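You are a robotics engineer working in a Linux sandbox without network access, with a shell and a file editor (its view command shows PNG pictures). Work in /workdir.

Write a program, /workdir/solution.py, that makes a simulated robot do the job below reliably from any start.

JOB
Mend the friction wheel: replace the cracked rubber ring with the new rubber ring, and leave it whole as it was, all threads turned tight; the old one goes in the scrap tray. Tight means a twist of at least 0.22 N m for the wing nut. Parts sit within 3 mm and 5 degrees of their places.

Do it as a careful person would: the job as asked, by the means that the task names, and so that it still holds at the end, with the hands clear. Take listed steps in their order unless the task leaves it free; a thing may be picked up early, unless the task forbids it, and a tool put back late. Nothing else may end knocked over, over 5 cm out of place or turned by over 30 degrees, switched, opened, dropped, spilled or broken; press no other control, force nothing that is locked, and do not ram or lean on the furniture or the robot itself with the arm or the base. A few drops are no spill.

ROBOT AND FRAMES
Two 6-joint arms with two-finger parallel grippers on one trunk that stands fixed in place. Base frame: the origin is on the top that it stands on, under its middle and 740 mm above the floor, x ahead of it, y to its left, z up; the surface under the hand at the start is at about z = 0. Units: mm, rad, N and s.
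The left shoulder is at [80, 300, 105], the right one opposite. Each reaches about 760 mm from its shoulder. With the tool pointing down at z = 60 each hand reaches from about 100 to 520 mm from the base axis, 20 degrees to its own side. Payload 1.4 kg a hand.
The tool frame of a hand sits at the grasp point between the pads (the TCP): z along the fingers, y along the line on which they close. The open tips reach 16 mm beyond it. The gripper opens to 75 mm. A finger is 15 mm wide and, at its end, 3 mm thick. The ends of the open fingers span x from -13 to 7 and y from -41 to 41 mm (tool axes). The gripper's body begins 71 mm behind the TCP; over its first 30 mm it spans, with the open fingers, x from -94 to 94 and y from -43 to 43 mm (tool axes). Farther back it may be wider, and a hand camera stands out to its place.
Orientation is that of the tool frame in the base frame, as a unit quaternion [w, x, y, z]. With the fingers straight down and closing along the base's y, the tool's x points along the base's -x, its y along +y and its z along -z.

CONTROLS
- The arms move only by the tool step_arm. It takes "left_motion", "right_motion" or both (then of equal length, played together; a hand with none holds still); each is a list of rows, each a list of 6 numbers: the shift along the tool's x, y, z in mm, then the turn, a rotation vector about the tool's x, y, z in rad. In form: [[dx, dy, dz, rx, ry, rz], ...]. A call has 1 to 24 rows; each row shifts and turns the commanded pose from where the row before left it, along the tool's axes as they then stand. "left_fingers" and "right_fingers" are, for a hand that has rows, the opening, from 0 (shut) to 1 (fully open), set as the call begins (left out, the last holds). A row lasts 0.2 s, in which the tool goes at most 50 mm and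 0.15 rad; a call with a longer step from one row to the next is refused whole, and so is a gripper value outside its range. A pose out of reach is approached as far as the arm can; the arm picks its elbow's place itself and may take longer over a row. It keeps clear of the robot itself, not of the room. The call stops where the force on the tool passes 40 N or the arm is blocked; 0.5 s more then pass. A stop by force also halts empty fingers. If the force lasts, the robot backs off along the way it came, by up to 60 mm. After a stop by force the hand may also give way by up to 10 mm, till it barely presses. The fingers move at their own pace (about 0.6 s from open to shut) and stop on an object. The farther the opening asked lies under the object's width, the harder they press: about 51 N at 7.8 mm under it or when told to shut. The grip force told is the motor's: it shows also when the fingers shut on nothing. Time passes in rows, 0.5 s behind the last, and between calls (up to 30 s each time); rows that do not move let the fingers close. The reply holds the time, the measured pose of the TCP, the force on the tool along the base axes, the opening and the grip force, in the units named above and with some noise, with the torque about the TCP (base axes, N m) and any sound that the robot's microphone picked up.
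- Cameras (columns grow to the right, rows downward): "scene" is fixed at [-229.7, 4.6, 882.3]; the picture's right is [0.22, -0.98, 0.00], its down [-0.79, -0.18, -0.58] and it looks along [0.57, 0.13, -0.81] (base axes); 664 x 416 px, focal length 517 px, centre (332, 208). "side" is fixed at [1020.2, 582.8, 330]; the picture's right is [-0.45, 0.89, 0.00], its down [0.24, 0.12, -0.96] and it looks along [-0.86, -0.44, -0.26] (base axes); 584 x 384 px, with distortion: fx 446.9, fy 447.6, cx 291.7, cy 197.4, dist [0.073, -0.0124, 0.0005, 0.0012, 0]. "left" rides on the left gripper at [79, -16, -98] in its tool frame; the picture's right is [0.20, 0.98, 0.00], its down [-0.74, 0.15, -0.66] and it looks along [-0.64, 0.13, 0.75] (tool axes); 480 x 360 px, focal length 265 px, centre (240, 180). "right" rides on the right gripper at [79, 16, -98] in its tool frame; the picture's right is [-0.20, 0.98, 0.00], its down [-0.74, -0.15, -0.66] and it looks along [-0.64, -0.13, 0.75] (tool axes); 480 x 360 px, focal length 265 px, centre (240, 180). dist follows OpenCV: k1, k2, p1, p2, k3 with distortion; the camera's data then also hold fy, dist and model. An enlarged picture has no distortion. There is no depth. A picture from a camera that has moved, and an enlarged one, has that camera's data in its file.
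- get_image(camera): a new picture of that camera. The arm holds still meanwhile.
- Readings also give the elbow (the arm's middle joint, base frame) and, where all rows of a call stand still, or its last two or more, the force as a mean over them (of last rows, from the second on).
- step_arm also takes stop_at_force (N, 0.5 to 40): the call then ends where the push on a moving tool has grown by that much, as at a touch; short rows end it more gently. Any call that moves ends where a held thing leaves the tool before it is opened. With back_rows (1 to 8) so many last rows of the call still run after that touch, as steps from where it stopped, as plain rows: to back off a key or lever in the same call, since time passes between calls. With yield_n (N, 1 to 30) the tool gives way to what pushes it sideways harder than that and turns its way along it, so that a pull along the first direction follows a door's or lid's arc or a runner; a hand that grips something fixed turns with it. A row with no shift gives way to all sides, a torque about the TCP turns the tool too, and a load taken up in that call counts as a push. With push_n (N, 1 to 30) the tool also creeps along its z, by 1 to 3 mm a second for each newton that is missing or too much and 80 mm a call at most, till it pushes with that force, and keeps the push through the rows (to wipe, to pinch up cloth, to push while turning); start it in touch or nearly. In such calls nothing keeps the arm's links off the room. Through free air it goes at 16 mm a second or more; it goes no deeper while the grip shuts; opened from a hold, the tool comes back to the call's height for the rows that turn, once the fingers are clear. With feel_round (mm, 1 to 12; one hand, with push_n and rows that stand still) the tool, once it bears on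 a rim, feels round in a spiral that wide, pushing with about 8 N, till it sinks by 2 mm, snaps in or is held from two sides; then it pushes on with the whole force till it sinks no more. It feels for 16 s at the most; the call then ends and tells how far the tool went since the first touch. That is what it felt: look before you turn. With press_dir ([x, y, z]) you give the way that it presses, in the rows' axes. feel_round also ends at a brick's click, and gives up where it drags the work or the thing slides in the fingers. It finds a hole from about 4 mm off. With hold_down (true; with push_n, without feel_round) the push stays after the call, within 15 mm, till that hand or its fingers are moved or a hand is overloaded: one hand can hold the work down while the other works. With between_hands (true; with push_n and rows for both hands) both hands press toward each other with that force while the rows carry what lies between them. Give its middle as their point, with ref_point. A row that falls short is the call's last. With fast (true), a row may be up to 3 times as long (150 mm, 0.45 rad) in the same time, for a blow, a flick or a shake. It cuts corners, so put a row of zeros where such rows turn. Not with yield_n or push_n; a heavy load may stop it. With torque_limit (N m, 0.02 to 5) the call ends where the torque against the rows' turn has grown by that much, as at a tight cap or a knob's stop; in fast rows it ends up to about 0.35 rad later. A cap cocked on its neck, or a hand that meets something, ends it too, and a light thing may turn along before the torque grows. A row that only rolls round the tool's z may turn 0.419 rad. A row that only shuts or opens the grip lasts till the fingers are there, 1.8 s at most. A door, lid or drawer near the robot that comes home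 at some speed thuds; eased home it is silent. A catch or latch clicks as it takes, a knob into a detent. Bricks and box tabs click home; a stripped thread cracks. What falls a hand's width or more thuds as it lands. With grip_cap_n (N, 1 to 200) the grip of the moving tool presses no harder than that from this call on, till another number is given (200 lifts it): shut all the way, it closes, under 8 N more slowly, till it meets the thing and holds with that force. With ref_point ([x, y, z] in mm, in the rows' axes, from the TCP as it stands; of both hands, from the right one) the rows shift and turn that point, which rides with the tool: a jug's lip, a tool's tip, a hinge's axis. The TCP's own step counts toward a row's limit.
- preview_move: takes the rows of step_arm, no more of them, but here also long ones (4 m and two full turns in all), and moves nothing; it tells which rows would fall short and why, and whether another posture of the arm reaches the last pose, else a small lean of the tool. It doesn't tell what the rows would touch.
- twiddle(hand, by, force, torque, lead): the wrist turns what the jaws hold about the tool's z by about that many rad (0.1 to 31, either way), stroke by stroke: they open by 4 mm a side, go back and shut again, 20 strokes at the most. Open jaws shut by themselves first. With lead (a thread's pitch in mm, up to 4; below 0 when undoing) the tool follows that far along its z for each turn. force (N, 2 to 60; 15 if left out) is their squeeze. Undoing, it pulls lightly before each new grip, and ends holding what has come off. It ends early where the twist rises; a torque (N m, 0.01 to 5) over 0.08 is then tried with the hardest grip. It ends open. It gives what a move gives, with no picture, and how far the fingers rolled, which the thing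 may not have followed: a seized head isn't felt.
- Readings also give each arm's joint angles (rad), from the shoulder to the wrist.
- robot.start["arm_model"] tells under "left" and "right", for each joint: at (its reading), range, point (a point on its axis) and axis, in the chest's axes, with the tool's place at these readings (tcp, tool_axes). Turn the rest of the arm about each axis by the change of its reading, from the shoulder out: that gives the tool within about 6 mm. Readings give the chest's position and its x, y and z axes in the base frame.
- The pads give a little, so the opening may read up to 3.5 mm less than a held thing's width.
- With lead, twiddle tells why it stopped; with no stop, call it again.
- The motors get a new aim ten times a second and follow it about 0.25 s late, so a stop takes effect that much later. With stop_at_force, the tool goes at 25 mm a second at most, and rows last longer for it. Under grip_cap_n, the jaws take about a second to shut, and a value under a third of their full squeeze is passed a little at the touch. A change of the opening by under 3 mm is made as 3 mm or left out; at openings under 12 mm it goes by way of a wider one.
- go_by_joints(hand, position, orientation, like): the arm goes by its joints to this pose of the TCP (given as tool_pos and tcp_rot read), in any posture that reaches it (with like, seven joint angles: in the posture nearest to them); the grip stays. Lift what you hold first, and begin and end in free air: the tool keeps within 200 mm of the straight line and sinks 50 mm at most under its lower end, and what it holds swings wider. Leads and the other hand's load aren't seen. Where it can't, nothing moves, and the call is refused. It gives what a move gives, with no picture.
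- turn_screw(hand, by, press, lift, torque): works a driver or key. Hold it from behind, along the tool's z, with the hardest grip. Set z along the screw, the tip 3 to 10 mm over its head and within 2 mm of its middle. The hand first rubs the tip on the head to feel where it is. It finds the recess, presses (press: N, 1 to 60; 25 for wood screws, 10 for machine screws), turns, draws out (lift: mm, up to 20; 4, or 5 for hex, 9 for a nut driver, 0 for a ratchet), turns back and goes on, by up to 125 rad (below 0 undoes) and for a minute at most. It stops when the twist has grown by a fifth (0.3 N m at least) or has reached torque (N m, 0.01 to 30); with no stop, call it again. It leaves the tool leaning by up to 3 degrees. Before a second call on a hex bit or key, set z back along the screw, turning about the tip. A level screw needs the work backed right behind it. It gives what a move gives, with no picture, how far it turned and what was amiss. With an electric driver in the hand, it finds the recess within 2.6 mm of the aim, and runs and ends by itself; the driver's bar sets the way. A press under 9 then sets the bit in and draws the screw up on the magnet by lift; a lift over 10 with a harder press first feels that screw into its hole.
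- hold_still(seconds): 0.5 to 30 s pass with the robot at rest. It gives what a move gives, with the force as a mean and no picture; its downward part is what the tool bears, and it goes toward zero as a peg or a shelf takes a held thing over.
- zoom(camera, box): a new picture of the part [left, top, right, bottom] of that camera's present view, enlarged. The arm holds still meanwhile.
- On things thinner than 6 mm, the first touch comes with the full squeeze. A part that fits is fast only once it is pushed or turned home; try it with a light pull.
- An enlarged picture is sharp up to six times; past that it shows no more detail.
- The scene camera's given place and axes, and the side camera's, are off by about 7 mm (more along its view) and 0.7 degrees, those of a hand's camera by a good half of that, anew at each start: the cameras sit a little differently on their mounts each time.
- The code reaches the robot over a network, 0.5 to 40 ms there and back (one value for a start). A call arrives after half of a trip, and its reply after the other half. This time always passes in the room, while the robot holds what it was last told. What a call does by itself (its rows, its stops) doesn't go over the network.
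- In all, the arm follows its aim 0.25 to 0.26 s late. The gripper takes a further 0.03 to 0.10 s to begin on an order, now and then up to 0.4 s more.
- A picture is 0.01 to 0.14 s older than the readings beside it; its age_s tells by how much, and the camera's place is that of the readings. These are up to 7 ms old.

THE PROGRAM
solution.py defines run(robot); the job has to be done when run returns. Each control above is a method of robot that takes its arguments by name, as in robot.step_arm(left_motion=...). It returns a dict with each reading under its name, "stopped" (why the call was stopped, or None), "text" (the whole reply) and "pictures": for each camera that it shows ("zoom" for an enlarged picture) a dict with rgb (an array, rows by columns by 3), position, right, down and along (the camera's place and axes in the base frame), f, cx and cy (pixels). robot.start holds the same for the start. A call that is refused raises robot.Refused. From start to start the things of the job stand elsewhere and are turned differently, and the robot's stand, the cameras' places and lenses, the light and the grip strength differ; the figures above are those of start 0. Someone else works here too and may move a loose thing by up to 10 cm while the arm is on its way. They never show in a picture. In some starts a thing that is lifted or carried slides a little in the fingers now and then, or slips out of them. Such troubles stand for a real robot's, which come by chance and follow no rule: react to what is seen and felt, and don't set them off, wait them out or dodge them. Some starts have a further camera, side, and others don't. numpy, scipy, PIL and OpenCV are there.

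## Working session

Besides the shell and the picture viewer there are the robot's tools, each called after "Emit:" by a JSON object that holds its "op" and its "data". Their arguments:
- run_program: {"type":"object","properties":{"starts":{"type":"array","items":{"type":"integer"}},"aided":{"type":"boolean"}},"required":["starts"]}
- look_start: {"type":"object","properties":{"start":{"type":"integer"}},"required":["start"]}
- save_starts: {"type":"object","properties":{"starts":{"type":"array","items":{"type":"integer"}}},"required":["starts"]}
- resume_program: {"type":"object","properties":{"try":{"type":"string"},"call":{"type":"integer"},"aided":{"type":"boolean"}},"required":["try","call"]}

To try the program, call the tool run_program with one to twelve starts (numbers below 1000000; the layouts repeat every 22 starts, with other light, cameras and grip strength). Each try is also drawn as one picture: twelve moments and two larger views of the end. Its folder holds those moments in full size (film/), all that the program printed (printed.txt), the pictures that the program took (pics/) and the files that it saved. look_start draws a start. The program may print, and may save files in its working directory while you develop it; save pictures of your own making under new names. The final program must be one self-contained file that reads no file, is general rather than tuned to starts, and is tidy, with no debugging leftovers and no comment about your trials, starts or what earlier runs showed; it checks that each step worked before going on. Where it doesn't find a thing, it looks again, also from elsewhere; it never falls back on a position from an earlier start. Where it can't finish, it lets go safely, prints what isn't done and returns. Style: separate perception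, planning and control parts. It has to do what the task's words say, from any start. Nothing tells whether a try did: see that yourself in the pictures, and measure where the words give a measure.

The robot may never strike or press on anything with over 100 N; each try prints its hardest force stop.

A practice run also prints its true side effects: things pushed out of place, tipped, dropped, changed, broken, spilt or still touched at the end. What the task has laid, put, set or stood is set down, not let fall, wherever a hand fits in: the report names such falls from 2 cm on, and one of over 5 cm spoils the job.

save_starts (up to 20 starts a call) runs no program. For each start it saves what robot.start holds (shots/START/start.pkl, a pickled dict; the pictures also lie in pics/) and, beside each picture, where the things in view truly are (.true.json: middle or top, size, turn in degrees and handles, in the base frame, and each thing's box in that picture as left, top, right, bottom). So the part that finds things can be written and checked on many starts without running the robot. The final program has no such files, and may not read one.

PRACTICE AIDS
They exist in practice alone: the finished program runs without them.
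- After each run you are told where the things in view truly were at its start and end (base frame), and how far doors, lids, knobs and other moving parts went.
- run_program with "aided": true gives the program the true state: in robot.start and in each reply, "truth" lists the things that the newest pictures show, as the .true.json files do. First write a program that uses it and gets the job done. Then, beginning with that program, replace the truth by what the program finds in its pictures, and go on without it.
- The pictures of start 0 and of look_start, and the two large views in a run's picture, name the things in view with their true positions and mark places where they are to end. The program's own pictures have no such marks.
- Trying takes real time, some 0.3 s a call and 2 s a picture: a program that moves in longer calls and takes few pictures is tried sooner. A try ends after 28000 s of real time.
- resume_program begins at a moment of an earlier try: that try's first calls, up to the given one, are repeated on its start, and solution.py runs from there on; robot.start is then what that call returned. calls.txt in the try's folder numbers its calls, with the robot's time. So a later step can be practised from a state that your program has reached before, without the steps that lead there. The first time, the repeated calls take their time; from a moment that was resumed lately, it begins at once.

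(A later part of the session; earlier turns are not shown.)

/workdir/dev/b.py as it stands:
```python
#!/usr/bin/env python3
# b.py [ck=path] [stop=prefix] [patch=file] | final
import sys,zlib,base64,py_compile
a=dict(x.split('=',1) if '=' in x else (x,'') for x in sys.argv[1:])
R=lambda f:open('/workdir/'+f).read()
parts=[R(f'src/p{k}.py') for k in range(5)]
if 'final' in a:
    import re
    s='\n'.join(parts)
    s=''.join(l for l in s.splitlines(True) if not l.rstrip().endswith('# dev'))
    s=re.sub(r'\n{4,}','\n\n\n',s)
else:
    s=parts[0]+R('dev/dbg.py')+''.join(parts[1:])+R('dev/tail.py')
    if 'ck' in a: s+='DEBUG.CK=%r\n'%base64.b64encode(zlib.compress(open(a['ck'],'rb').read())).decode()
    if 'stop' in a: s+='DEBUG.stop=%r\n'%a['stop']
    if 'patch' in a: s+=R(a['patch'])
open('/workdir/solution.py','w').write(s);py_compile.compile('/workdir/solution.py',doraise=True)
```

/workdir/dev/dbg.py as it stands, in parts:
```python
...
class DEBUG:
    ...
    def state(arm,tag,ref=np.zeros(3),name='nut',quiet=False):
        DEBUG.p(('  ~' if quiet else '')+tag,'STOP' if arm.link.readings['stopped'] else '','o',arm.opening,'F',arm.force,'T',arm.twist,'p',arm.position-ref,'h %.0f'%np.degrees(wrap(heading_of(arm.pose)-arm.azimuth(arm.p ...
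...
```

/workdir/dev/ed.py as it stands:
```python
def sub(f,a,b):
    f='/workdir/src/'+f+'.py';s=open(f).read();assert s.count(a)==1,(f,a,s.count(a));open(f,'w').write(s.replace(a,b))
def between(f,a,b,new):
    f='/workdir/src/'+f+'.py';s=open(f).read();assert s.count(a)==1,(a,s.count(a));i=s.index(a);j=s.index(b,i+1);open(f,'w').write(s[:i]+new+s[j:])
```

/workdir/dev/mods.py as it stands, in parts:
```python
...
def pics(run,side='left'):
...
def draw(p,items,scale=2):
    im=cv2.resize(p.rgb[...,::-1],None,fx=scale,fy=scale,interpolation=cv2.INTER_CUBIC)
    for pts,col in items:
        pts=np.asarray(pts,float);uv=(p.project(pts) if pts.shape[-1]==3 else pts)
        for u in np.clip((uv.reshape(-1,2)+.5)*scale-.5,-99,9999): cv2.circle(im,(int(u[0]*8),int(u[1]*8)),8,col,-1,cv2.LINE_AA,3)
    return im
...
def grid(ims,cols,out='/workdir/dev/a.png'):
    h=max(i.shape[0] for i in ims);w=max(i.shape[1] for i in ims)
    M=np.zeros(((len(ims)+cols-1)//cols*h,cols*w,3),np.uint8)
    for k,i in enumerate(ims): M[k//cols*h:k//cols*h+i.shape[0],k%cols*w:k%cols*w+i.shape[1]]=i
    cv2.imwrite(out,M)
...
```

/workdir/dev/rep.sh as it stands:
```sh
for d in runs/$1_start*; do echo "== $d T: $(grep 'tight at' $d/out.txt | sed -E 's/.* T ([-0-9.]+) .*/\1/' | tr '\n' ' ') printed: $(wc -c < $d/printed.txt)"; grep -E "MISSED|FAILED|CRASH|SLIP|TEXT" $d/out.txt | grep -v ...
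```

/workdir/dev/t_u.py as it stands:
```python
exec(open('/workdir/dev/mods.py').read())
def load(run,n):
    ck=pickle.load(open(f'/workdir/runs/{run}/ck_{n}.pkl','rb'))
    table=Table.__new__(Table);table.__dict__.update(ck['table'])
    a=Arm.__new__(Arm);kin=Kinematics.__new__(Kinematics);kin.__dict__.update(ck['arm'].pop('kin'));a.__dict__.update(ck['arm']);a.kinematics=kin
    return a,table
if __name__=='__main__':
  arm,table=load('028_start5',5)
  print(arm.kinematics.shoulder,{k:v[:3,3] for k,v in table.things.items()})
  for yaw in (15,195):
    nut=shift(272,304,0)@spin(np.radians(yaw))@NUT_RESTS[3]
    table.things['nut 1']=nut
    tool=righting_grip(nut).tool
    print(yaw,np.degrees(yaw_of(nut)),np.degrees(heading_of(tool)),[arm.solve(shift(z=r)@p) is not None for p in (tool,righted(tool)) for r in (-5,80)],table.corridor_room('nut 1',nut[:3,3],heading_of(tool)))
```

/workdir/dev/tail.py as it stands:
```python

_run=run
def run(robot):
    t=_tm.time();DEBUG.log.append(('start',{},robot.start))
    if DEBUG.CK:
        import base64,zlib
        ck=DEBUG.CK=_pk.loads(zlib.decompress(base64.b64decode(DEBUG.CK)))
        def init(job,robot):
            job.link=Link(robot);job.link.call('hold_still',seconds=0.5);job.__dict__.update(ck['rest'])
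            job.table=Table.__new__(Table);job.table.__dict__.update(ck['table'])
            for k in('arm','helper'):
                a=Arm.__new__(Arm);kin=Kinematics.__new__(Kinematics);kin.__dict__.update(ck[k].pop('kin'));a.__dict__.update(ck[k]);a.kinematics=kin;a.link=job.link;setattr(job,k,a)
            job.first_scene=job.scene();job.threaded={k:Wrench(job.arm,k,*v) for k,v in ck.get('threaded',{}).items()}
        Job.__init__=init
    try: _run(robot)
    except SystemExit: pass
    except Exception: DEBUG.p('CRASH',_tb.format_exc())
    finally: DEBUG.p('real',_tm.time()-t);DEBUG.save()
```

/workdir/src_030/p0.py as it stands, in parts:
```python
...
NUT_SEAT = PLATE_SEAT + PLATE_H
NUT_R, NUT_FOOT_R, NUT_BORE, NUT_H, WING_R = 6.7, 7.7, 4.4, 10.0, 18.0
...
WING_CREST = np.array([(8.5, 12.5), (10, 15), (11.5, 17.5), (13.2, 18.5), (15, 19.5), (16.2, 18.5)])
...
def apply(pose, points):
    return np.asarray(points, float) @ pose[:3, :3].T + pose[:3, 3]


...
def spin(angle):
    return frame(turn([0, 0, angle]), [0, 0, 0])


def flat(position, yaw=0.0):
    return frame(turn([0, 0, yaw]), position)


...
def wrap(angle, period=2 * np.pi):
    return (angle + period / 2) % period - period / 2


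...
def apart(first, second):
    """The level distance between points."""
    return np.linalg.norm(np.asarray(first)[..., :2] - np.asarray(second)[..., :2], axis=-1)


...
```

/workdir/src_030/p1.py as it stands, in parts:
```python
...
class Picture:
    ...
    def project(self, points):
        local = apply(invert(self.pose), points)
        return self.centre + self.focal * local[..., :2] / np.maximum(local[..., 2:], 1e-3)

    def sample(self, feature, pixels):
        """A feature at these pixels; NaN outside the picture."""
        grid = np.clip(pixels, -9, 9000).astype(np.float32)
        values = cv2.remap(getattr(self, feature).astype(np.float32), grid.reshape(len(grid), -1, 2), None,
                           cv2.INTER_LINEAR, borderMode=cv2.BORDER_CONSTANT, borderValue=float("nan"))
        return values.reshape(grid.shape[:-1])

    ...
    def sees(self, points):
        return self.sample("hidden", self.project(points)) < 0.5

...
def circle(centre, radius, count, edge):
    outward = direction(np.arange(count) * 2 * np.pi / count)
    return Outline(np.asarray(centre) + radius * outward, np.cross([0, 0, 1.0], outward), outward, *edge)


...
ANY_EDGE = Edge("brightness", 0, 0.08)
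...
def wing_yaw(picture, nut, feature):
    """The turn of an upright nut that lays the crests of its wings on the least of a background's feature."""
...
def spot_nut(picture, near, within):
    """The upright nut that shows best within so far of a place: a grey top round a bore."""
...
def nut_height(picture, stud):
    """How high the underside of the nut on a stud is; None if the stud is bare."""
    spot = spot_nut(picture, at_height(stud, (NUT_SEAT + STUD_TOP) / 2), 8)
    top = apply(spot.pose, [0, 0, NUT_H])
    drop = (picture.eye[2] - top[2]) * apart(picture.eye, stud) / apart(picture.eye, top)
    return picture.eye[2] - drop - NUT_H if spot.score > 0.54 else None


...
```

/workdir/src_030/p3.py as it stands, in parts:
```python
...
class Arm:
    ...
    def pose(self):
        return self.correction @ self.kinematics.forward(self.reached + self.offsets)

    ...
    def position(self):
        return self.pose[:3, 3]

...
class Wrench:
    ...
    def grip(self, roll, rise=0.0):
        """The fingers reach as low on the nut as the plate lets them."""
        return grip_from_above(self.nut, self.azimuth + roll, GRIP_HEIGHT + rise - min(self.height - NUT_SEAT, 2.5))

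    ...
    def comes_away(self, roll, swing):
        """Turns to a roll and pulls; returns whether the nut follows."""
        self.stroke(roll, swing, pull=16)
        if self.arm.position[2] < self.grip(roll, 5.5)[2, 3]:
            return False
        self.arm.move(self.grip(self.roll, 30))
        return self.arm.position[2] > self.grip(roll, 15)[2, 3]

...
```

View /workdir/dev/a.png

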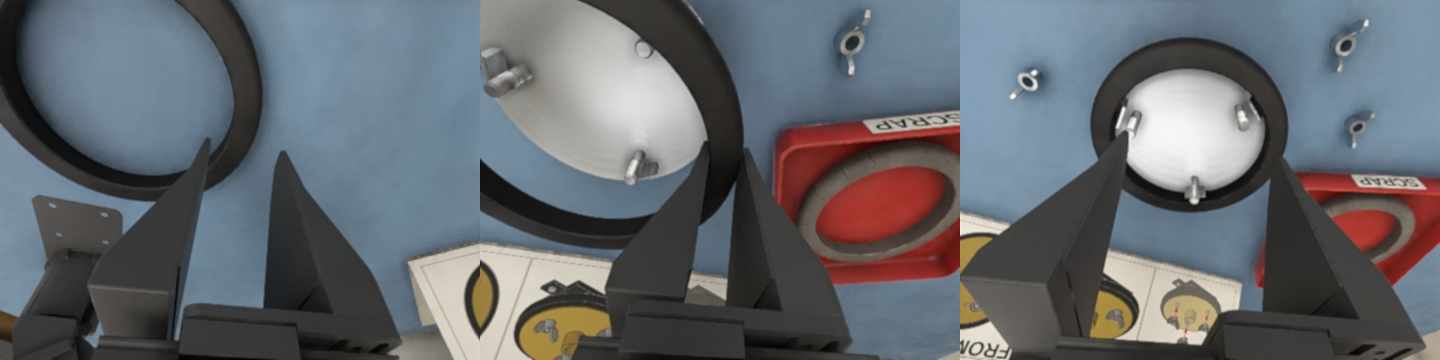

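```bash
cd /workdir; cat > /tmp/e.py <<'E'
exec(open('/workdir/dev/ed.py').read())
sub('p3',"self.grip(roll, 5.5)[2, 3]","self.grip(roll, 3.5)[2, 3]")
sub('p3',"""        return self.arm.position[2] > self.grip(roll, 15)[2, 3]""","""        DEBUG.state(self.arm, 'long pull', self.grip(0.0)[:3, 3], quiet=True)  # dev
        return self.arm.position[2] > self.grip(roll, 15)[2, 3]""")
E
python /tmp/e.py; python dev/b.py
```

```text
(no output)
```

Emit:
{"op": "run_program", "data": {"starts": [64,65,66,67,68,69,70,71,72,73,87,109]}}

```text
start 64: the program ran to its end; ended at 1089 s after 593 calls; force stops 0; side effects: none; picture: runs/031_start64/film.png
truly, at the start (base frame, mm): new rubber ring middle [252.0, -234.0, 8.0], turned 130.0 degrees; clamp plate middle [368.0, 127.0, 56.0], turned -135.0 degrees; wing nut middle [336.0, 95.0, 59.0], turned -135.0 degrees; wing nut middle [411.0, 116.0, 59.0], turned -135.0 degrees; wing nut middle [356.0, 171.0, 59.0], turned -135.0 degrees; cracked rubber ring middle [368.0, 127.0, 38.0], turned -135.0 degrees; scrap top [518.0, 392.0, 4.0], turned -162.0 degrees; scrap tray middle [518.0, 392.0, 15.0], turned -162.0 degrees; leaflet middle [599.0, -9.0, 133.0], turned -117.0 degrees
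truly, at the end (base frame, mm): new rubber ring middle [369.0, 127.0, 38.0], turned -163.0 degrees; clamp plate middle [368.0, 128.0, 56.0], turned -135.0 degrees; wing nut middle [336.0, 95.0, 58.0], turned 32.0 degrees; wing nut middle [411.0, 116.0, 58.0], turned -71.0 degrees; wing nut middle [356.0, 171.0, 58.0], turned 40.0 degrees; cracked rubber ring middle [517.0, 395.0, 12.0], turned -32.0 degrees; scrap top [518.0, 392.0, 4.0], turned -162.0 degrees; scrap tray middle [518.0, 392.0, 15.0], turned -162.0 degrees

start 65: the program ran to its end; ended at 1081 s after 588 calls; force stops 0; side effects: none; picture: runs/031_start65/film.png
truly, at the start (base frame, mm): new rubber ring middle [558.0, -378.0, 8.0], turned 67.0 degrees; clamp plate middle [368.0, -127.0, 56.0], turned -45.0 degrees; wing nut middle [400.0, -159.0, 59.0], turned -45.0 degrees; wing nut middle [379.0, -84.0, 59.0], turned -45.0 degrees; wing nut middle [324.0, -139.0, 59.0], turned -45.0 degrees; cracked rubber ring middle [368.0, -127.0, 38.0], turned -45.0 degrees; scrap top [260.0, 81.0, 4.0], turned -35.0 degrees; scrap tray middle [260.0, 81.0, 15.0], turned -35.0 degrees; leaflet middle [625.0, 66.0, 133.0], turned -49.0 degrees
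truly, at the end (base frame, mm): new rubber ring middle [368.0, -128.0, 38.0], turned 96.0 degrees; clamp plate middle [368.0, -128.0, 56.0], turned -45.0 degrees; wing nut middle [400.0, -159.0, 58.0], turned 88.0 degrees; wing nut middle [379.0, -84.0, 58.0], turned 85.0 degrees; wing nut middle [324.0, -139.0, 58.0], turned 104.0 degrees; cracked rubber ring middle [268.0, 89.0, 12.0], turned 17.0 degrees; scrap top [260.0, 81.0, 4.0], turned -35.0 degrees; scrap tray middle [260.0, 81.0, 15.0], turned -35.0 degrees

start 66: the program ran to its end; ended at 1085 s after 590 calls; force stops 0; side effects: none; picture: runs/031_start66/film.png
truly, at the start (base frame, mm): new rubber ring middle [258.0, -267.0, 8.0], turned 77.0 degrees; clamp plate middle [332.0, 92.0, 56.0], turned -135.0 degrees; wing nut middle [301.0, 60.0, 59.0], turned -135.0 degrees; wing nut middle [376.0, 80.0, 59.0], turned -135.0 degrees; wing nut middle [321.0, 135.0, 59.0], turned -135.0 degrees; cracked rubber ring middle [332.0, 92.0, 38.0], turned -135.0 degrees; scrap top [446.0, 331.0, 4.0], turned -147.0 degrees; scrap tray middle [446.0, 331.0, 15.0], turned -147.0 degrees; leaflet middle [606.0, -34.0, 133.0], turned -135.0 degrees
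truly, at the end (base frame, mm): new rubber ring middle [333.0, 92.0, 38.0], turned 169.0 degrees; clamp plate middle [333.0, 92.0, 56.0], turned -135.0 degrees; wing nut middle [301.0, 60.0, 58.0], turned 24.0 degrees; wing nut middle [376.0, 80.0, 58.0], turned 26.0 degrees; wing nut middle [321.0, 135.0, 58.0], turned 31.0 degrees; cracked rubber ring middle [445.0, 333.0, 12.0], turned -99.0 degrees; scrap top [446.0, 331.0, 4.0], turned -147.0 degrees; scrap tray middle [446.0, 331.0, 15.0], turned -147.0 degrees

start 67: the program ran to its end; ended at 1019 s after 557 calls; force stops 0; side effects: none; picture: runs/031_start67/film.png
truly, at the start (base frame, mm): new rubber ring middle [145.0, 78.0, 8.0], turned -43.0 degrees; clamp plate middle [332.0, 233.0, 56.0], turned -135.0 degrees; wing nut middle [301.0, 202.0, 59.0], turned -135.0 degrees; wing nut middle [376.0, 222.0, 59.0], turned -135.0 degrees; wing nut middle [321.0, 277.0, 59.0], turned -135.0 degrees; cracked rubber ring middle [332.0, 233.0, 38.0], turned -135.0 degrees; scrap top [473.0, 499.0, 4.0], turned -155.0 degrees; leaflet middle [591.0, 147.0, 133.0], turned -149.0 degrees; scrap tray middle [473.0, 499.0, 15.0], turned -155.0 degrees
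truly, at the end (base frame, mm): new rubber ring middle [333.0, 233.0, 38.0], turned -5.0 degrees; clamp plate middle [332.0, 234.0, 56.0], turned -135.0 degrees; wing nut middle [301.0, 202.0, 58.0], turned -131.0 degrees; wing nut middle [376.0, 222.0, 58.0], turned -131.0 degrees; wing nut middle [321.0, 277.0, 58.0], turned -123.0 degrees; cracked rubber ring middle [471.0, 499.0, 12.0], turned -59.0 degrees; scrap top [473.0, 499.0, 4.0], turned -155.0 degrees; scrap tray middle [473.0, 499.0, 15.0], turned -155.0 degrees; leaflet middle [591.0, 147.0, 133.0], turned -149.0 degrees

start 68: the program ran to its end; ended at 1072 s after 559 calls; force stops 0; side effects: none; picture: runs/031_start68/film.png
truly, at the start (base frame, mm): new rubber ring middle [147.0, -128.0, 8.0], turned -113.0 degrees; clamp plate middle [297.0, 127.0, 56.0], turned -135.0 degrees; wing nut middle [265.0, 95.0, 59.0], turned -135.0 degrees; wing nut middle [340.0, 116.0, 59.0], turned -135.0 degrees; wing nut middle [285.0, 171.0, 59.0], turned -135.0 degrees; cracked rubber ring middle [297.0, 127.0, 38.0], turned -135.0 degrees; scrap top [492.0, 270.0, 4.0], turned -167.0 degrees; scrap tray middle [492.0, 270.0, 15.0], turned -167.0 degrees; leaflet middle [551.0, -69.0, 133.0], turned -135.0 degrees
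truly, at the end (base frame, mm): new rubber ring middle [297.0, 128.0, 38.0], turned -77.0 degrees; clamp plate middle [297.0, 127.0, 56.0], turned -136.0 degrees; wing nut middle [265.0, 95.0, 58.0], turned 26.0 degrees; wing nut middle [340.0, 116.0, 58.0], turned 21.0 degrees; wing nut middle [285.0, 171.0, 58.0], turned 34.0 degrees; cracked rubber ring middle [489.0, 271.0, 12.0], turned 174.0 degrees; scrap top [492.0, 270.0, 4.0], turned -167.0 degrees; scrap tray middle [492.0, 270.0, 15.0], turned -167.0 degrees; leaflet middle [551.0, -69.0, 133.0], turned -135.0 degrees

start 69: the program ran to its end; ended at 1284 s after 734 calls; force stops 2, the hardest at 40 N; side effects: none; picture: runs/031_start69/film.png
truly, at the start (base frame, mm): new rubber ring middle [203.0, -145.0, 8.0], turned 104.0 degrees; clamp plate middle [368.0, 198.0, 56.0], turned -135.0 degrees; wing nut middle [336.0, 166.0, 59.0], turned -135.0 degrees; wing nut middle [411.0, 186.0, 59.0], turned -135.0 degrees; wing nut middle [356.0, 241.0, 59.0], turned -135.0 degrees; cracked rubber ring middle [368.0, 198.0, 38.0], turned -135.0 degrees; scrap top [589.0, 397.0, 4.0], turned -145.0 degrees; scrap tray middle [589.0, 397.0, 15.0], turned -145.0 degrees; leaflet middle [617.0, 36.0, 133.0], turned -133.0 degrees
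truly, at the end (base frame, mm): new rubber ring middle [368.0, 198.0, 38.0], turned 148.0 degrees; clamp plate middle [368.0, 198.0, 56.0], turned -135.0 degrees; wing nut middle [336.0, 166.0, 58.0], turned 17.0 degrees; wing nut middle [411.0, 186.0, 58.0], turned 38.0 degrees; wing nut middle [356.0, 241.0, 58.0], turned -129.0 degrees; cracked rubber ring middle [585.0, 399.0, 12.0], turned -156.0 degrees; scrap top [589.0, 397.0, 4.0], turned -145.0 degrees; scrap tray middle [589.0, 397.0, 15.0], turned -145.0 degrees

start 70: the program ran to its end; ended at 1085 s after 576 calls; force stops 0; side effects: none; picture: runs/031_start70/film.png
truly, at the start (base frame, mm): new rubber ring middle [200.0, 57.0, 8.0], turned -154.0 degrees; clamp plate middle [438.0, 198.0, 56.0], turned -135.0 degrees; wing nut middle [407.0, 166.0, 59.0], turned -135.0 degrees; wing nut middle [482.0, 186.0, 59.0], turned -135.0 degrees; wing nut middle [427.0, 241.0, 59.0], turned -135.0 degrees; cracked rubber ring middle [438.0, 198.0, 38.0], turned -135.0 degrees; scrap top [661.0, 441.0, 4.0], turned -151.0 degrees; scrap tray middle [661.0, 441.0, 15.0], turned -151.0 degrees; leaflet middle [612.0, -21.0, 133.0], turned -144.0 degrees
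truly, at the end (base frame, mm): new rubber ring middle [439.0, 197.0, 38.0], turned -128.0 degrees; clamp plate middle [439.0, 198.0, 56.0], turned -135.0 degrees; wing nut middle [407.0, 166.0, 58.0], turned -144.0 degrees; wing nut middle [482.0, 186.0, 58.0], turned 170.0 degrees; wing nut middle [427.0, 241.0, 58.0], turned -135.0 degrees; cracked rubber ring middle [656.0, 444.0, 12.0], turned -166.0 degrees; scrap top [661.0, 441.0, 4.0], turned -151.0 degrees

start 71: the program ran to its end; ended at 1037 s after 563 calls; force stops 0; side effects: none; picture: runs/031_start71/film.png
truly, at the start (base frame, mm): new rubber ring middle [198.0, 40.0, 8.0], turned -148.0 degrees; clamp plate middle [403.0, 233.0, 56.0], turned -135.0 degrees; wing nut middle [371.0, 202.0, 59.0], turned -135.0 degrees; wing nut middle [447.0, 222.0, 59.0], turned -135.0 degrees; wing nut middle [391.0, 277.0, 59.0], turned -135.0 degrees; cracked rubber ring middle [403.0, 233.0, 38.0], turned -135.0 degrees; scrap top [561.0, 480.0, 4.0], turned -151.0 degrees; scrap tray middle [561.0, 480.0, 15.0], turned -151.0 degrees; leaflet middle [694.0, 121.0, 133.0], turned -126.0 degrees
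truly, at the end (base frame, mm): new rubber ring middle [403.0, 233.0, 38.0], turned -85.0 degrees; clamp plate middle [403.0, 233.0, 56.0], turned -135.0 degrees; wing nut middle [371.0, 202.0, 58.0], turned -130.0 degrees; wing nut middle [447.0, 222.0, 58.0], turned 164.0 degrees; wing nut middle [391.0, 277.0, 58.0], turned 115.0 degrees; cracked rubber ring middle [561.0, 480.0, 12.0], turned -163.0 degrees; scrap top [561.0, 480.0, 4.0], turned -151.0 degrees; scrap tray middle [561.0, 480.0, 15.0], turned -151.0 degrees

start 72: the program ran to its end; ended at 1117 s after 590 calls; force stops 0; side effects: none; picture: runs/031_start72/film.png
truly, at the start (base frame, mm): new rubber ring middle [264.0, -153.0, 8.0], turned -15.0 degrees; clamp plate middle [438.0, 198.0, 56.0], turned -135.0 degrees; wing nut middle [407.0, 166.0, 59.0], turned -135.0 degrees; wing nut middle [482.0, 186.0, 59.0], turned -135.0 degrees; wing nut middle [427.0, 241.0, 59.0], turned -135.0 degrees; cracked rubber ring middle [438.0, 198.0, 38.0], turned -135.0 degrees; scrap top [613.0, 403.0, 4.0], turned -160.0 degrees; scrap tray middle [613.0, 403.0, 15.0], turned -160.0 degrees; leaflet middle [692.0, 66.0, 133.0], turned -136.0 degrees
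truly, at the end (base frame, mm): new rubber ring middle [439.0, 198.0, 38.0], turned 42.0 degrees; clamp plate middle [438.0, 198.0, 56.0], turned -135.0 degrees; wing nut middle [407.0, 166.0, 58.0], turned -143.0 degrees; wing nut middle [482.0, 186.0, 58.0], turned -124.0 degrees; wing nut middle [427.0, 241.0, 58.0], turned -127.0 degrees; cracked rubber ring middle [615.0, 406.0, 12.0], turned -179.0 degrees; scrap top [613.0, 403.0, 4.0], turned -160.0 degrees; scrap tray middle [613.0, 403.0, 15.0], turned -160.0 degrees

start 73: the program ran to its end; ended at 1009 s after 548 calls; force stops 0; side effects: none; picture: runs/031_start73/film.png
truly, at the start (base frame, mm): new rubber ring middle [205.0, -6.0, 8.0], turned -135.0 degrees; clamp plate middle [403.0, 163.0, 56.0], turned -135.0 degrees; wing nut middle [371.0, 131.0, 59.0], turned -135.0 degrees; wing nut middle [447.0, 151.0, 59.0], turned -135.0 degrees; wing nut middle [391.0, 206.0, 59.0], turned -135.0 degrees; cracked rubber ring middle [403.0, 163.0, 38.0], turned -135.0 degrees; scrap top [531.0, 432.0, 4.0], turned -110.0 degrees; scrap tray middle [531.0, 432.0, 15.0], turned -110.0 degrees; leaflet middle [625.0, -74.0, 133.0], turned -133.0 degrees
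truly, at the end (base frame, mm): new rubber ring middle [404.0, 163.0, 38.0], turned -89.0 degrees; clamp plate middle [402.0, 163.0, 56.0], turned -135.0 degrees; wing nut middle [371.0, 131.0, 58.0], turned 36.0 degrees; wing nut middle [447.0, 151.0, 58.0], turned -127.0 degrees; wing nut middle [391.0, 206.0, 58.0], turned -128.0 degrees; cracked rubber ring middle [524.0, 432.0, 12.0], turned -70.0 degrees; scrap top [531.0, 432.0, 4.0], turned -110.0 degrees; scrap tray middle [531.0, 432.0, 15.0], turned -110.0 degrees

start 87: the program ran to its end; ended at 1040 s after 551 calls; force stops 0; side effects: none; picture: runs/031_start87/film.png
truly, at the start (base frame, mm): new rubber ring middle [558.0, -378.0, 8.0], turned 67.0 degrees; clamp plate middle [368.0, -127.0, 56.0], turned -45.0 degrees; wing nut middle [400.0, -159.0, 59.0], turned -45.0 degrees; wing nut middle [379.0, -84.0, 59.0], turned -45.0 degrees; wing nut middle [324.0, -139.0, 59.0], turned -45.0 degrees; cracked rubber ring middle [368.0, -127.0, 38.0], turned -45.0 degrees; scrap top [260.0, 81.0, 4.0], turned -35.0 degrees; scrap tray middle [260.0, 81.0, 15.0], turned -35.0 degrees; leaflet middle [625.0, 66.0, 133.0], turned -49.0 degrees
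truly, at the end (base frame, mm): new rubber ring middle [369.0, -128.0, 38.0], turned 97.0 degrees; clamp plate middle [368.0, -127.0, 56.0], turned -46.0 degrees; wing nut middle [400.0, -159.0, 58.0], turned 77.0 degrees; wing nut middle [379.0, -84.0, 58.0], turned 100.0 degrees; wing nut middle [324.0, -139.0, 58.0], turned -86.0 degrees; cracked rubber ring middle [268.0, 90.0, 12.0], turned 10.0 degrees; scrap top [260.0, 81.0, 4.0], turned -35.0 degrees; scrap tray middle [260.0, 81.0, 15.0], turned -35.0 degrees

start 109: the program ran to its end; ended at 1047 s after 567 calls; force stops 0; side effects: none; picture: runs/031_start109/film.png
truly, at the start (base frame, mm): new rubber ring middle [558.0, -378.0, 8.0], turned 67.0 degrees; clamp plate middle [368.0, -127.0, 56.0], turned -45.0 degrees; wing nut middle [400.0, -159.0, 59.0], turned -45.0 degrees; wing nut middle [379.0, -84.0, 59.0], turned -45.0 degrees; wing nut middle [324.0, -139.0, 59.0], turned -45.0 degrees; cracked rubber ring middle [368.0, -127.0, 38.0], turned -45.0 degrees; scrap top [260.0, 81.0, 4.0], turned -35.0 degrees; scrap tray middle [260.0, 81.0, 15.0], turned -35.0 degrees; leaflet middle [625.0, 66.0, 133.0], turned -49.0 degrees
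truly, at the end (base frame, mm): new rubber ring middle [368.0, -128.0, 38.0], turned 97.0 degrees; clamp plate middle [368.0, -127.0, 56.0], turned -45.0 degrees; wing nut middle [400.0, -159.0, 58.0], turned 87.0 degrees; wing nut middle [379.0, -84.0, 58.0], turned 87.0 degrees; wing nut middle [324.0, -139.0, 58.0], turned 87.0 degrees; cracked rubber ring middle [267.0, 89.0, 12.0], turned 10.0 degrees; scrap top [260.0, 81.0, 4.0], turned -35.0 degrees; scrap tray middle [260.0, 81.0, 15.0], turned -35.0 degrees
```

```bash
cd /workdir; sh dev/rep.sh 031; grep -h "long pull" runs/031_*/out.txt | sed -E 's/.* p \[(.*)\] h.*/\1/' | awk '{printf "%d ", $3}'
```

```text
== runs/031_start109 T: 0.62 0.77 0.58 0.62 0.62 0.56  printed: 0
== runs/031_start64 T: 0.53 0.67 0.67 0.61 0.58 0.72  printed: 0
== runs/031_start65 T: 0.71 0.54 0.59 0.9 0.57 0.56  printed: 0
[227 466s] TEXT ['stopped in row 1 (right hand): the held thing left the tool; the commanded pose is now the measured one'] 0.0
[227 466s] SLIP old ring [ 371.  -131.8   60.1] yaw 48 tilt 0.2 []
[227 466s] MISSED the old ring slipped out of the fingers
== runs/031_start66 T: 0.55 0.73 0.59 0.53 0.58 0.6  printed: 0
== runs/031_start67 T: 0.58 0.53 0.55 0.67 0.62 0.87  printed: 0
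== runs/031_start68 T: 0.6 0.55 0.64 0.63 0.55 0.6  printed: 0
== runs/031_start69 T: 0.53 0.57 0.6 0.83 0.61 0.59  printed: 0
[188 374s] TEXT ['stops so far: 1, the hardest at 40 N', 'stopped in row 1 (left hand): the force on the tool passed its limit at 40 N (the readings are from after the stop); the commanded p
[188 374s] MISSED the fingers lost nut 3
[201 385s] TEXT ['stops so far: 2, the hardest at 40 N', 'stopped in row 2 (left hand): the force on the tool passed its limit at 40 N (the readings are from after the stop); the commanded p
[201 385s] MISSED the fingers lost nut 3
[522 956s] TEXT ['stops so far: 2, the hardest at 40 N', 'stopped in row 10 (left hand): the held thing left the tool; the commanded pose is now the measured one'] 0.0
[522 956s] SLIP nut 3 [367.  116.2  80.2] yaw -0 tilt 0.5 None
[522 956s] MISSED the nut 3 slipped out of the fingers
== runs/031_start70 T: 0.67 0.63 0.55 0.71 0.7 0.77  printed: 0
== runs/031_start71 T: 0.58 0.53 0.59 0.54 0.64 0.58  printed: 0
[249 490s] MISSED the new ring isn't where it was
== runs/031_start72 T: 0.61 0.87 0.53 0.66 0.79 0.61  printed: 0
== runs/031_start73 T: 0.58 0.68 0.6 0.66 0.59 0.61  printed: 0
== runs/031_start87 T: 0.54 0.61 0.54 0.56 0.62 0.63  printed: 0
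[97 198s] TEXT ['stopped in row 2 (right hand): the held thing left the tool; the commanded pose is now the measured one'] 0.0
[98 199s] SLIP nut 2 [ 328.1 -144.    78.9] yaw 120 tilt 1.4 None
[98 199s] MISSED the nut 2 slipped out of the fingers
[128 290s] TEXT ['stopped in row 19 (right hand): the held thing left the tool; the commanded pose is now the measured one'] 0.0
[128 290s] SLIP nut 2 [ 249.9 -185.4   17.6] yaw 31 tilt 0.5 None
[128 290s] MISSED the nut 2 slipped out of the fingers
[436 839s] TEXT ['stopped in row 7 (right hand): the held thing left the tool; the commanded pose is now the measured one'] 0.0
[436 839s] SLIP nut 3 [ 163.9 -121.9   78.5] yaw 39 tilt 0.2 None
25 5 23 23 4 24 24 4 28 5 23 24 5 5 25 23 23 23 25 23 23 26 25 24 24 25 26 23 22 23 23 24 6 5 24 22 22 32 23 23 25 4 23 20 23 24 
```

```bash
cd /workdir; grep -v "stops so far: ., the hardest at 4. N'\]" runs/031_start69/out.txt | awk -F'[][ ]' '$2>=136 && $2<=240' | cut -c1-135; echo;  awk -F'[][ ]' '($2>=92 && $2<=140)' runs/031_start87/out.txt | cut -c1-135
```

```text
[136 251s]   ~regrip  o 30.3 F [ 0.2 -0.4  0.2] T 0.02 p [-0.5 -0.5  0.5] h -90 None
[137 254s]   ~stroke 49.3  o 14.3 F [-0.3 -1.3 -6.5] T -0.06 p [-0.5  0.5 -0.1] h 90 None
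[138 259s]   ~regrip  o 30.3 F [ 0.  -0.4  0.6] T -0.01 p [-1.2  0.8 -0.9] h -90 None
[139 262s]   ~stroke 49.9  o 14.3 F [-0.1 -0.5 -7.9] T -0.02 p [-1.4 -0.3  0. ] h 90 None
[140 267s]   ~regrip  o 30.3 F [-0.4 -0.4  0.6] T 0.0 p [ 0.1 -0.7  1.2] h -90 None
[141 270s]   ~stroke 50.5  o 14.3 F [-1.4  0.2 -9.6] T -0.03 p [-1.1  0.8  0.2] h 90 None
[142 275s]   ~regrip  o 30.3 F [0.6 0.5 0.7] T -0.01 p [-1.4  0.5 -2.2] h -90 None
[143 278s]   ~stroke 51.1  o 14.3 F [ -1.3  -0.3 -10.5] T -0.09 p [-1.6 -0.5 -1.1] h 90 None
[144 283s]   ~regrip  o 30.3 F [ 1.7 -0.6  1. ] T -0.03 p [ 0.4 -0.9  0.8] h -90 None
[145 287s]   ~stroke 51.8  o 14.3 F [-1.5 -1.4 -8.8] T -0.09 p [-1.1  0.1  1.2] h 89 None
[146 291s]   ~regrip  o 30.3 F [1.1 0.4 0.5] T 0.03 p [ 0.6  1.  -0.4] h -90 None
[147 294s]   ~stroke 52.4  o 14.3 F [-2.2 -0.8 -9.4] T -0.03 p [-1.3 -0.3 -0. ] h 90 None
[148 299s]   ~regrip  o 30.3 F [1.6 0.1 0.5] T 0.02 p [-1.3 -0.3  0.4] h -90 None
[149 302s]   ~stroke 53.0  o 14.3 F [-1.   0.6 -8.2] T -0.03 p [-1.1 -0.2  0.5] h 90 None
[150 307s]   ~regrip  o 30.3 F [ 0.7  0.  -0.1] T 0.02 p [ 1.   0.2 -0.1] h -90 None
[151 310s]   ~stroke 53.6  o 14.3 F [-0.9 -0.6 -7.9] T -0.03 p [-1.4 -0.6  0.1] h 90 None
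[152 315s]   ~regrip  o 30.3 F [0.5 0.1 1. ] T 0.02 p [ 0.3 -0.6 -0.5] h -90 None
[153 319s]   ~stroke 54.3  o 14.3 F [-1.5  0.3 -9. ] T -0.06 p [-1.1  0.5  0. ] h 90 None
[154 323s]   ~regrip  o 30.3 F [ 0.9 -0.5  0.3] T 0.01 p [ 0.3 -0.3 -0. ] h -90 None
[155 327s]   ~stroke 54.9  o 14.3 F [ 1.8 -1.3 -7.9] T -0.04 p [-1.2  0.   0.2] h 90 None
[156 331s]   ~regrip  o 30.3 F [-0.6 -0.7  1.4] T 0.02 p [-1.   0.6 -0.5] h -90 None
[157 335s]   ~stroke 55.5  o 14.3 F [ 0.8 -0.9 -8.6] T -0.06 p [-1.3 -0.2  0.3] h 90 None
[158 340s]   ~regrip  o 30.3 F [ 0.5 -1.1  0.7] T 0.02 p [ 0.8 -0.6 -0.4] h -90 None
[159 343s]   ~stroke 56.1  o 14.3 F [-0.1  0.6 -0.6] T 0.01 p [-0.1 -1.2 11.9] h 90 None
[160 344s]   ~long pull  o 14.3 F [-0.4  0.  -0.3] T 0.0 p [-0.7 -1.  25.2] h 90 None
[160 344s] off at 56.8  o 14.3 F [-0.4  0.  -0.3] T 0.0 p [336.5 166.1  99.3] h 90 None
[161 344s] refit [ 0.3 -0.1 -0.2  0.  -0.5 -0. ]
[169 354s] set down nut 2 gap 0.2  o 14.3 F [1.  1.4 7.9] T -0.01 p [249.2 140.2  16.9] h 0 None
[173 360s] locate nut 2 [247.7 142.2   2. ] yaw 117 tilt 0.0 None
[173 360s] ===== take off nut 3 (ck 12)
[176 363s] stud [85 43 32 10  0 25] [87 48 48 12  0 32] [-1.3  1.3  1.2]
[179 366s] wings 135.0 52.52306820815653 None
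[181 367s] wings 129.0 53.91388222131417 None
[188 374s] TEXT ['stops so far: 1, the hardest at 40 N', 'stopped in row 1 (left hand): the force on the tool passed its limit at 40 N 
[188 374s]   ~stroke 48.7 STOP o 0.0 F [ 0.3 -0.4 -0.1] T 0.02 p [-3.6 -0.1 10.7] h -33 None
[188 374s] MISSED the fingers lost nut 3
[192 377s] wings 135.0 52.000750290327744 None
[194 378s] wings 129.0 53.9466745075175 None
[201 385s] TEXT ['stops so far: 2, the hardest at 40 N', 'stopped in row 2 (left hand): the force on the tool passed its limit at 40 N 
[201 385s]   ~stroke 48.8 STOP o 0.0 F [0.2 0.1 1.2] T -0.01 p [-14.   -5.8  19.8] h -33 None
[201 385s] MISSED the fingers lost nut 3
[205 389s] wings 45.0 52.17604960503462 None
[207 392s] wings 54.0 49.34541742696473 None
[211 398s]   ~stroke 48.8  o 13.3 F [ 0.  -0.1 -8.5] T -0.06 p [-0.5 -1.1  2.2] h 110 None
[212 403s]   ~regrip  o 30.3 F [ 0.6 -0.7  0.8] T 0.01 p [0.1 0.4 2. ] h -89 None
[213 406s]   ~stroke 48.9  o 14.6 F [-0.4 -1.4 -6. ] T -0.02 p [-0.4 -2.3  2.1] h 90 None
[214 411s]   ~regrip  o 29.6 F [ 1.3 -0.3  0.5] T -0.01 p [-1.5 -0.4 -0.1] h -90 None
[215 414s]   ~stroke 49.5  o 15.3 F [ 0.4 -1.4 -7.9] T -0.03 p [-0.3 -1.6  1.1] h 89 None
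[216 419s]   ~regrip  o 30.3 F [-1.5  1.5  0.1] T 0.01 p [0.7 0.4 0.6] h -90 None
[217 422s]   ~stroke 50.1  o 15.3 F [-1.7 -0.4 -8.5] T -0.03 p [-0.8 -2.7  0.5] h 90 None
[218 427s]   ~regrip  o 30.3 F [ 0.2 -0.7  0.4] T 0.02 p [ 1.1 -0.1  1.1] h -90 None
[219 430s]   ~stroke 50.8  o 15.0 F [ 0.8 -0.9 -4.5] T -0.04 p [ 0.1 -2.   2.2] h 90 None
[220 435s]   ~regrip  o 30.3 F [0.8 0.2 1.6] T -0.02 p [-0.7 -0.5  0.8] h -90 None
[221 438s]   ~stroke 51.4  o 15.0 F [-1.8 -0.7 -9.5] T 0.02 p [-0.7 -1.8  1.3] h 90 None
[222 443s]   ~regrip  o 30.3 F [ 1.  -0.6  1.6] T 0.01 p [-1.3 -0.1 -1.8] h -90 None
[223 446s]   ~stroke 52.0  o 14.6 F [-1.1 -1.8 -7.1] T -0.01 p [-0.4 -1.8 -1.6] h 90 None
[224 451s]   ~regrip  o 30.6 F [0.1 0.5 0.3] T 0.0 p [-0.9 -0.3  0. ] h -90 None
[225 454s]   ~stroke 52.6  o 14.3 F [-0.8 -0.6 -8.9] T -0.03 p [-0.6 -2.1  0.1] h 89 None
[226 459s]   ~regrip  o 30.3 F [-0.4 -0.3  0.5] T 0.01 p [0.  0.2 0.1] h -90 None
[227 462s]   ~stroke 53.3  o 14.3 F [ -1.4  -2.  -10.4] T -0.02 p [-0.5 -2.6  0.2] h 90 None
[228 467s]   ~regrip  o 30.3 F [2.2 0.1 0.2] T 0.04 p [-0.3 -1.1 -0.3] h -90 None
[229 470s]   ~stroke 53.9  o 14.3 F [-2.5 -0.9 -9.4] T 0.03 p [-0.6 -1.1 -0.9] h 89 None
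[230 475s]   ~regrip  o 30.3 F [ 0.1 -1.1  1.1] T -0.01 p [-1.5  1.7 -2.6] h -90 None
[231 478s]   ~stroke 54.5  o 14.3 F [ -2.   -0.4 -11.1] T -0.03 p [-0.8 -2.9 -1.2] h 90 None
[232 482s]   ~regrip  o 30.3 F [ 1.5 -0.4  0.6] T 0.01 p [ 0.4 -1.1  2.2] h -90 None
[233 486s]   ~stroke 55.1  o 14.3 F [-0.2 -0.3 -7.4] T -0.03 p [ 0.  -1.6  1.5] h 90 None
[234 491s]   ~regrip  o 30.3 F [0.8 0.  0.6] T 0.03 p [-2.2  1.2 -3.1] h -90 None
[235 494s]   ~stroke 55.8  o 14.3 F [ 0.6  0.9 -0.3] T -0.01 p [ 1.4 -2.3 10.1] h 90 None
[236 495s]   ~long pull  o 14.3 F [ 1.9 -0.6  0.1] T 0.02 p [ 1.6 -1.6 26.4] h 90 None
[236 495s] off at 56.4  o 14.3 F [ 1.9 -0.6  0.1] T 0.02 p [412.7 187.  100.5] h 90 None
[237 495s] refit [ 2.  -0.1  2.3  0.  -0.5 -0. ]

[94 189s]   ~stroke 48.5  o 13.7 F [ 1.4 -0.7 -8.8] T -0.04 p [-1.3 -0.7  3.5] h 110 None
[95 193s]   ~regrip  o 30.4 F [ 1.1 -0.6  0.8] T -0.01 p [-0.2  0.6  1.5] h -90 None
[96 197s]   ~stroke 49.1  o 14.4 F [-0.3 -1.4 -6.2] T -0.03 p [-0.5 -0.5  3.5] h 90 None
[97 198s] TEXT ['stopped in row 2 (right hand): the held thing left the tool; the commanded pose is now the measured one'] 0.0
[97 198s]   ~long pull STOP o 0.0 F [ 0.7  0.4 -0.7] T -0.03 p [ 2.1  0.2 20.8] h 90 None
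[97 198s] off at 49.8 STOP o 0.0 F [ 0.7  0.4 -0.7] T -0.03 p [ 329.4 -143.4   88. ] h 90 None
[98 199s] SLIP nut 2 [ 328.1 -144.    78.9] yaw 120 tilt 1.4 None
[98 199s] MISSED the nut 2 slipped out of the fingers
[101 204s] wings 108.0 48.75745192116713 None
[103 207s] wings 114.00000000000001 49.12103613783782 None
[108 218s]   ~stroke 53.1  o 14.8 F [-0.9 -1.2 -7.9] T -0.07 p [-1.3 -0.2  1.5] h 110 None
[109 222s]   ~regrip  o 29.6 F [1.9 1.2 0. ] T 0.02 p [-0.6 -0.3 -0.1] h -90 None
[110 226s]   ~stroke 53.8  o 14.0 F [ 0.  -2.1 -9.1] T -0.01 p [-0.7 -0.5  1.6] h 90 None
[111 230s]   ~regrip  o 30.0 F [-1.  -0.9  0.1] T 0.02 p [0.4 0.6 1.1] h -90 None
[112 233s]   ~stroke 54.4  o 13.7 F [ 1.8 -1.4 -6.8] T -0.01 p [-0.8 -0.8  2.9] h 90 None
[113 237s]   ~regrip  o 29.6 F [0.2 0.7 0.3] T 0.01 p [-0.4  0.   0.4] h -90 None
[114 240s]   ~stroke 55.1  o 14.0 F [-0.6 -1.7 -8.9] T -0.07 p [-0.8 -0.9  1.9] h 89 None
[115 244s]   ~regrip  o 30.0 F [0.1 0.5 1.7] T 0.01 p [-0.2 -0.1  1.4] h -90 None
[116 248s]   ~stroke 55.7  o 13.7 F [-2.  -1.8 -8.6] T -0.03 p [-0.8 -0.8  1.6] h 89 None
[117 251s]   ~regrip  o 30.0 F [0.3 0.5 1. ] T 0.01 p [ 0.1  0.9 -0.5] h -90 None
[118 255s]   ~stroke 56.3  o 14.0 F [-1.3 -0.5 -6.9] T -0.04 p [-0.7 -1.1  1.6] h 89 None
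[119 259s]   ~regrip  o 30.0 F [-1.  -0.4  1.3] T 0.02 p [-1.   1.   0.4] h -90 None
[120 262s]   ~stroke 56.9  o 14.0 F [-1.7 -1.9 -9.2] T -0.01 p [-0.6 -0.9  1.5] h 89 None
[121 266s]   ~regrip  o 30.0 F [0.  1.3 0.1] T -0.01 p [ 0.8 -0.5  0.3] h -90 None
[122 269s]   ~stroke 57.0  o 14.0 F [-0.5 -2.  -6.5] T -0.04 p [-1.1 -0.1  1.6] h 89 None
[123 273s]   ~regrip  o 30.0 F [0.  0.1 0.8] T 0.0 p [-0.9 -1.  -0. ] h -90 None
[124 277s]   ~stroke 57.0  o 14.4 F [-0.2 -0.2 -8.8] T -0.01 p [-0.4 -1.1  1. ] h 89 None
[125 280s]   ~regrip  o 30.4 F [-0.9 -0.1  0.3] T 0.0 p [-0.1  0.1  0.2] h -90 None
[126 284s]   ~stroke 57.0  o 14.4 F [1.5 0.1 0.3] T 0.0 p [-0.8 -1.2  8.4] h 90 None
[127 285s]   ~long pull  o 14.4 F [ 0.2  0.  -0.2] T 0.0 p [ 0.4 -0.8 23.9] h 90 None
[128 290s] TEXT ['stopped in row 19 (right hand): the held thing left the tool; the commanded pose is now the measured one'] 0.0
[128 290s] SLIP nut 2 [ 249.9 -185.4   17.6] yaw 31 tilt 0.5 None
[128 290s] MISSED the nut 2 slipped out of the fingers
[132 293s] search nut 2 0.46 0.82 [ 247.8 -186.2    0. ] yaw 45 tilt 0.0 []
[132 293s] ===== take off nut 3 (ck 12)
[134 299s] stud [97 48 36 22  0 27] [100  48  48  24   0  32] [-0.3  0.1  0.2]
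[137 301s] wings 132.0 48.993590479309205 None
[139 304s] wings 135.0 49.094459745458664 None
```

```bash
cd /workdir; cat > dev/t_w.py <<'E'
exec(open('/workdir/dev/t_u.py').read().split("if __name__")[0])
P=[p for p in pics('031_start69') if 175<=p.index<=208]
c=pickle.load(open('/workdir/runs/031_start69/ck_11.pkl','rb'));stud=c['rest']['studs']['nut 3']
ims=[]
for p in P:
    nut=flat(stud+[0,0,NUT_SEAT]);y=wing_yaw(p,nut,'goldness');h=nut_height(p,stud)
    crests=np.array([(side * radius, yy, height) for radius, height in WING_CREST for side in (-1, 1) for yy in (-1, 0, 1)])
    print(p.index,np.degrees(y),h,stud)
    ims.append(draw(p,[(apply(nut@spin(y),crests),(0,0,255)),(apply(nut,circle((0,0,NUT_H),NUT_R,30,ANY_EDGE).points),(0,255,0))],1))
ims.append(cv2.cvtColor((np.clip(P[1].goldness,0,1.5)*170).astype(np.uint8),cv2.COLOR_GRAY2BGR))
grid(ims,4)
E
python dev/t_w.py
```

```text
176 45.0 50.35302935672337 [411.11 188.54   1.19]
179 135.0 52.52306820815653 [411.11 188.54   1.19]
181 129.0 53.91388222131417 [411.11 188.54   1.19]
192 135.0 52.000750290327744 [411.11 188.54   1.19]
194 3.0000000000000004 53.9466745075175 [411.11 188.54   1.19]
205 45.0 52.17604960503462 [411.11 188.54   1.19]
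207 54.0 49.34541742696473 [411.11 188.54   1.19]
```

View /workdir/dev/a.png

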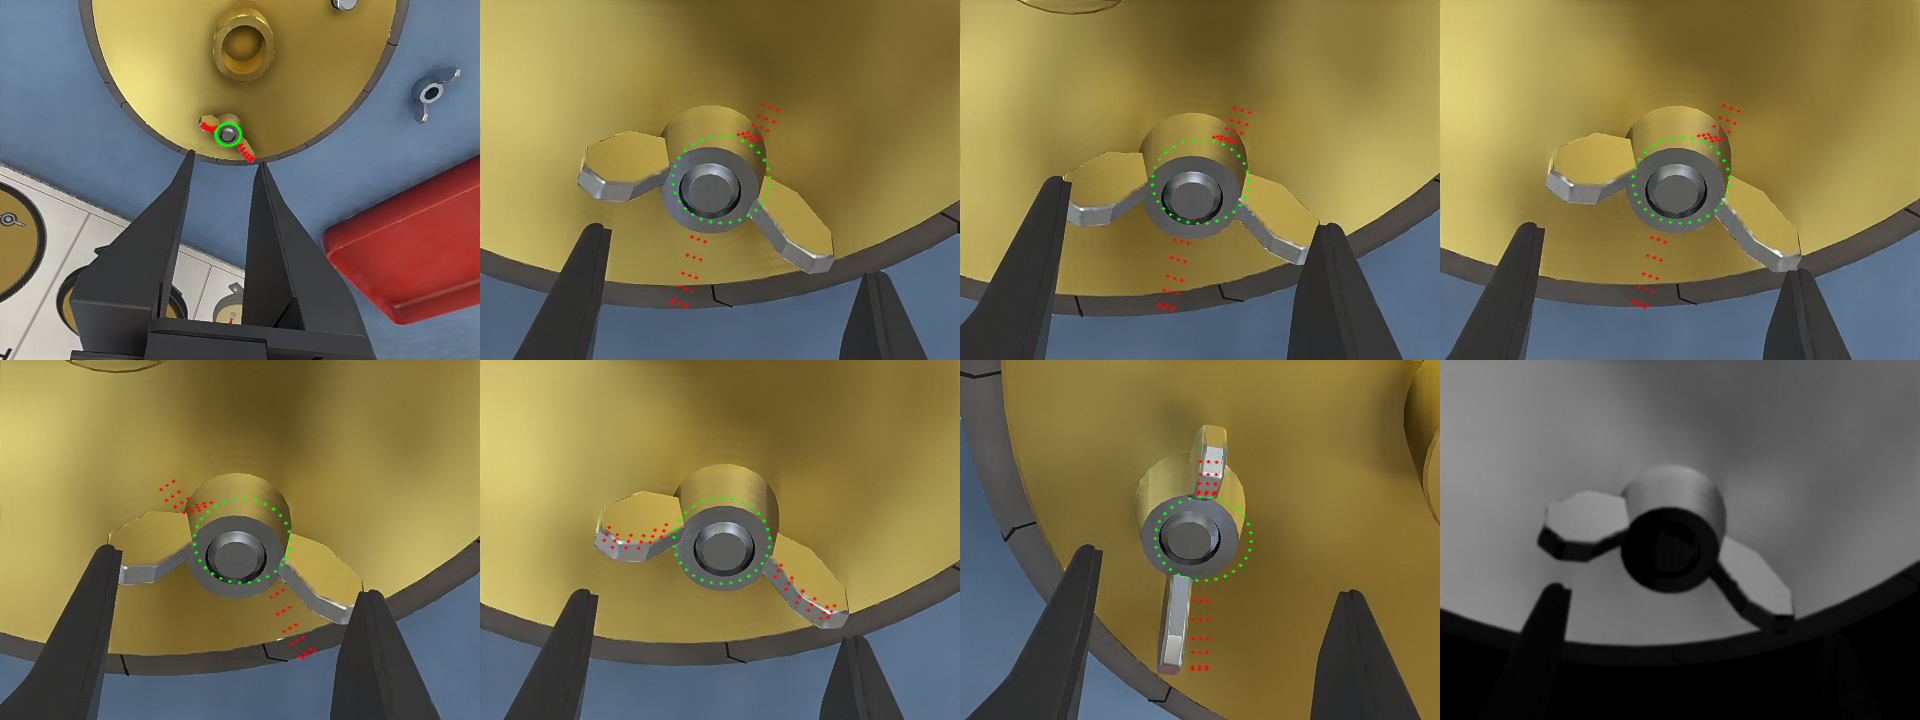

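```bash
cd /workdir; cat > dev/t_w.py <<'E'
exec(open('/workdir/dev/t_u.py').read().split("if __name__")[0])
import re
def wing2(picture, nut, feature, mode):
    crests = np.array([[(side * radius, y, height) for radius, height in WING_CREST for y in (-1, 0, 1)] for side in (-1, 1)])
    yaws = np.radians(np.arange(0, 180, 3.0))
    points = np.array([apply(nut @ spin(yaw), crests) for yaw in yaws])
    values = picture.sample(feature, picture.project(points))
    ev = np.where(picture.sees(points), np.nanmedian(values) - values, 0).sum(2)
    evidence = ev.sum(1)+mode*ev.min(1)
    s=np.convolve(np.tile(evidence, 3), np.ones(3), "same")[60:120]
    k=s.argmax();far=np.abs(wrap(yaws-yaws[k],np.pi))>0.45
    return yaws[k],s[far].max()/s[k]
R=[]
for d in sorted(glob.glob('/workdir/runs/024_*')+glob.glob('/workdir/runs/03[01]_*')):
    run=d.split('/')[-1];P={p.index:p for p in pics(run)}
    c=pickle.load(open(d+'/ck_1.pkl','rb'));studs=c['rest']['studs'];true=135 if int(run.split('start')[1])%22==21 else 45
    name=None
    for l in open(d+'/out.txt'):
        m=re.search(r'===== take off (nut \d)',l)
        if m: name=m[1]
        elif '=====' in l or '~stroke' in l and ' o 0.0' not in l: name=None
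        m=re.match(r'\[(\d+) \d+s\] wings',l)
        if m and name:
            p=P[int(m[1])];nut=flat(studs[name]+[0,0,NUT_SEAT]);s=spot_nut(p,nut[:3,3],6)
            row=[]
            for pose,mode in((nut,0),(s.pose,0),(s.pose,2)):
                y,r=wing2(p,pose,'goldness',mode);row+=[wrap(np.degrees(y)-true,180),r]
            R.append(row+[s.score,apart(s.pose[:3,3],nut[:3,3])])
R=np.array(R);print(len(R));print(np.percentile(R,[0,1,5,50,95,99,100],axis=0))
E
python dev/t_w.py
```

```text
220
[[-90.    -0.08  -3.    -0.09  -6.    -0.22   0.44   0.28]
 [-76.02  -0.04  -3.    -0.06  -3.    -0.19   0.59   0.28]
 [ -6.15   0.02  -3.     0.01  -3.    -0.1    0.75   0.53]
 [  0.     0.24   0.     0.18   0.     0.09   0.87   1.12]
 [  3.     0.78   0.     0.5    3.     0.44   0.92   2.1 ]
 [  8.43   0.94   3.     0.59   3.     0.53   0.93   2.72]
 [ 84.     0.99   3.     0.71   3.     0.59   0.93   3.34]]
```

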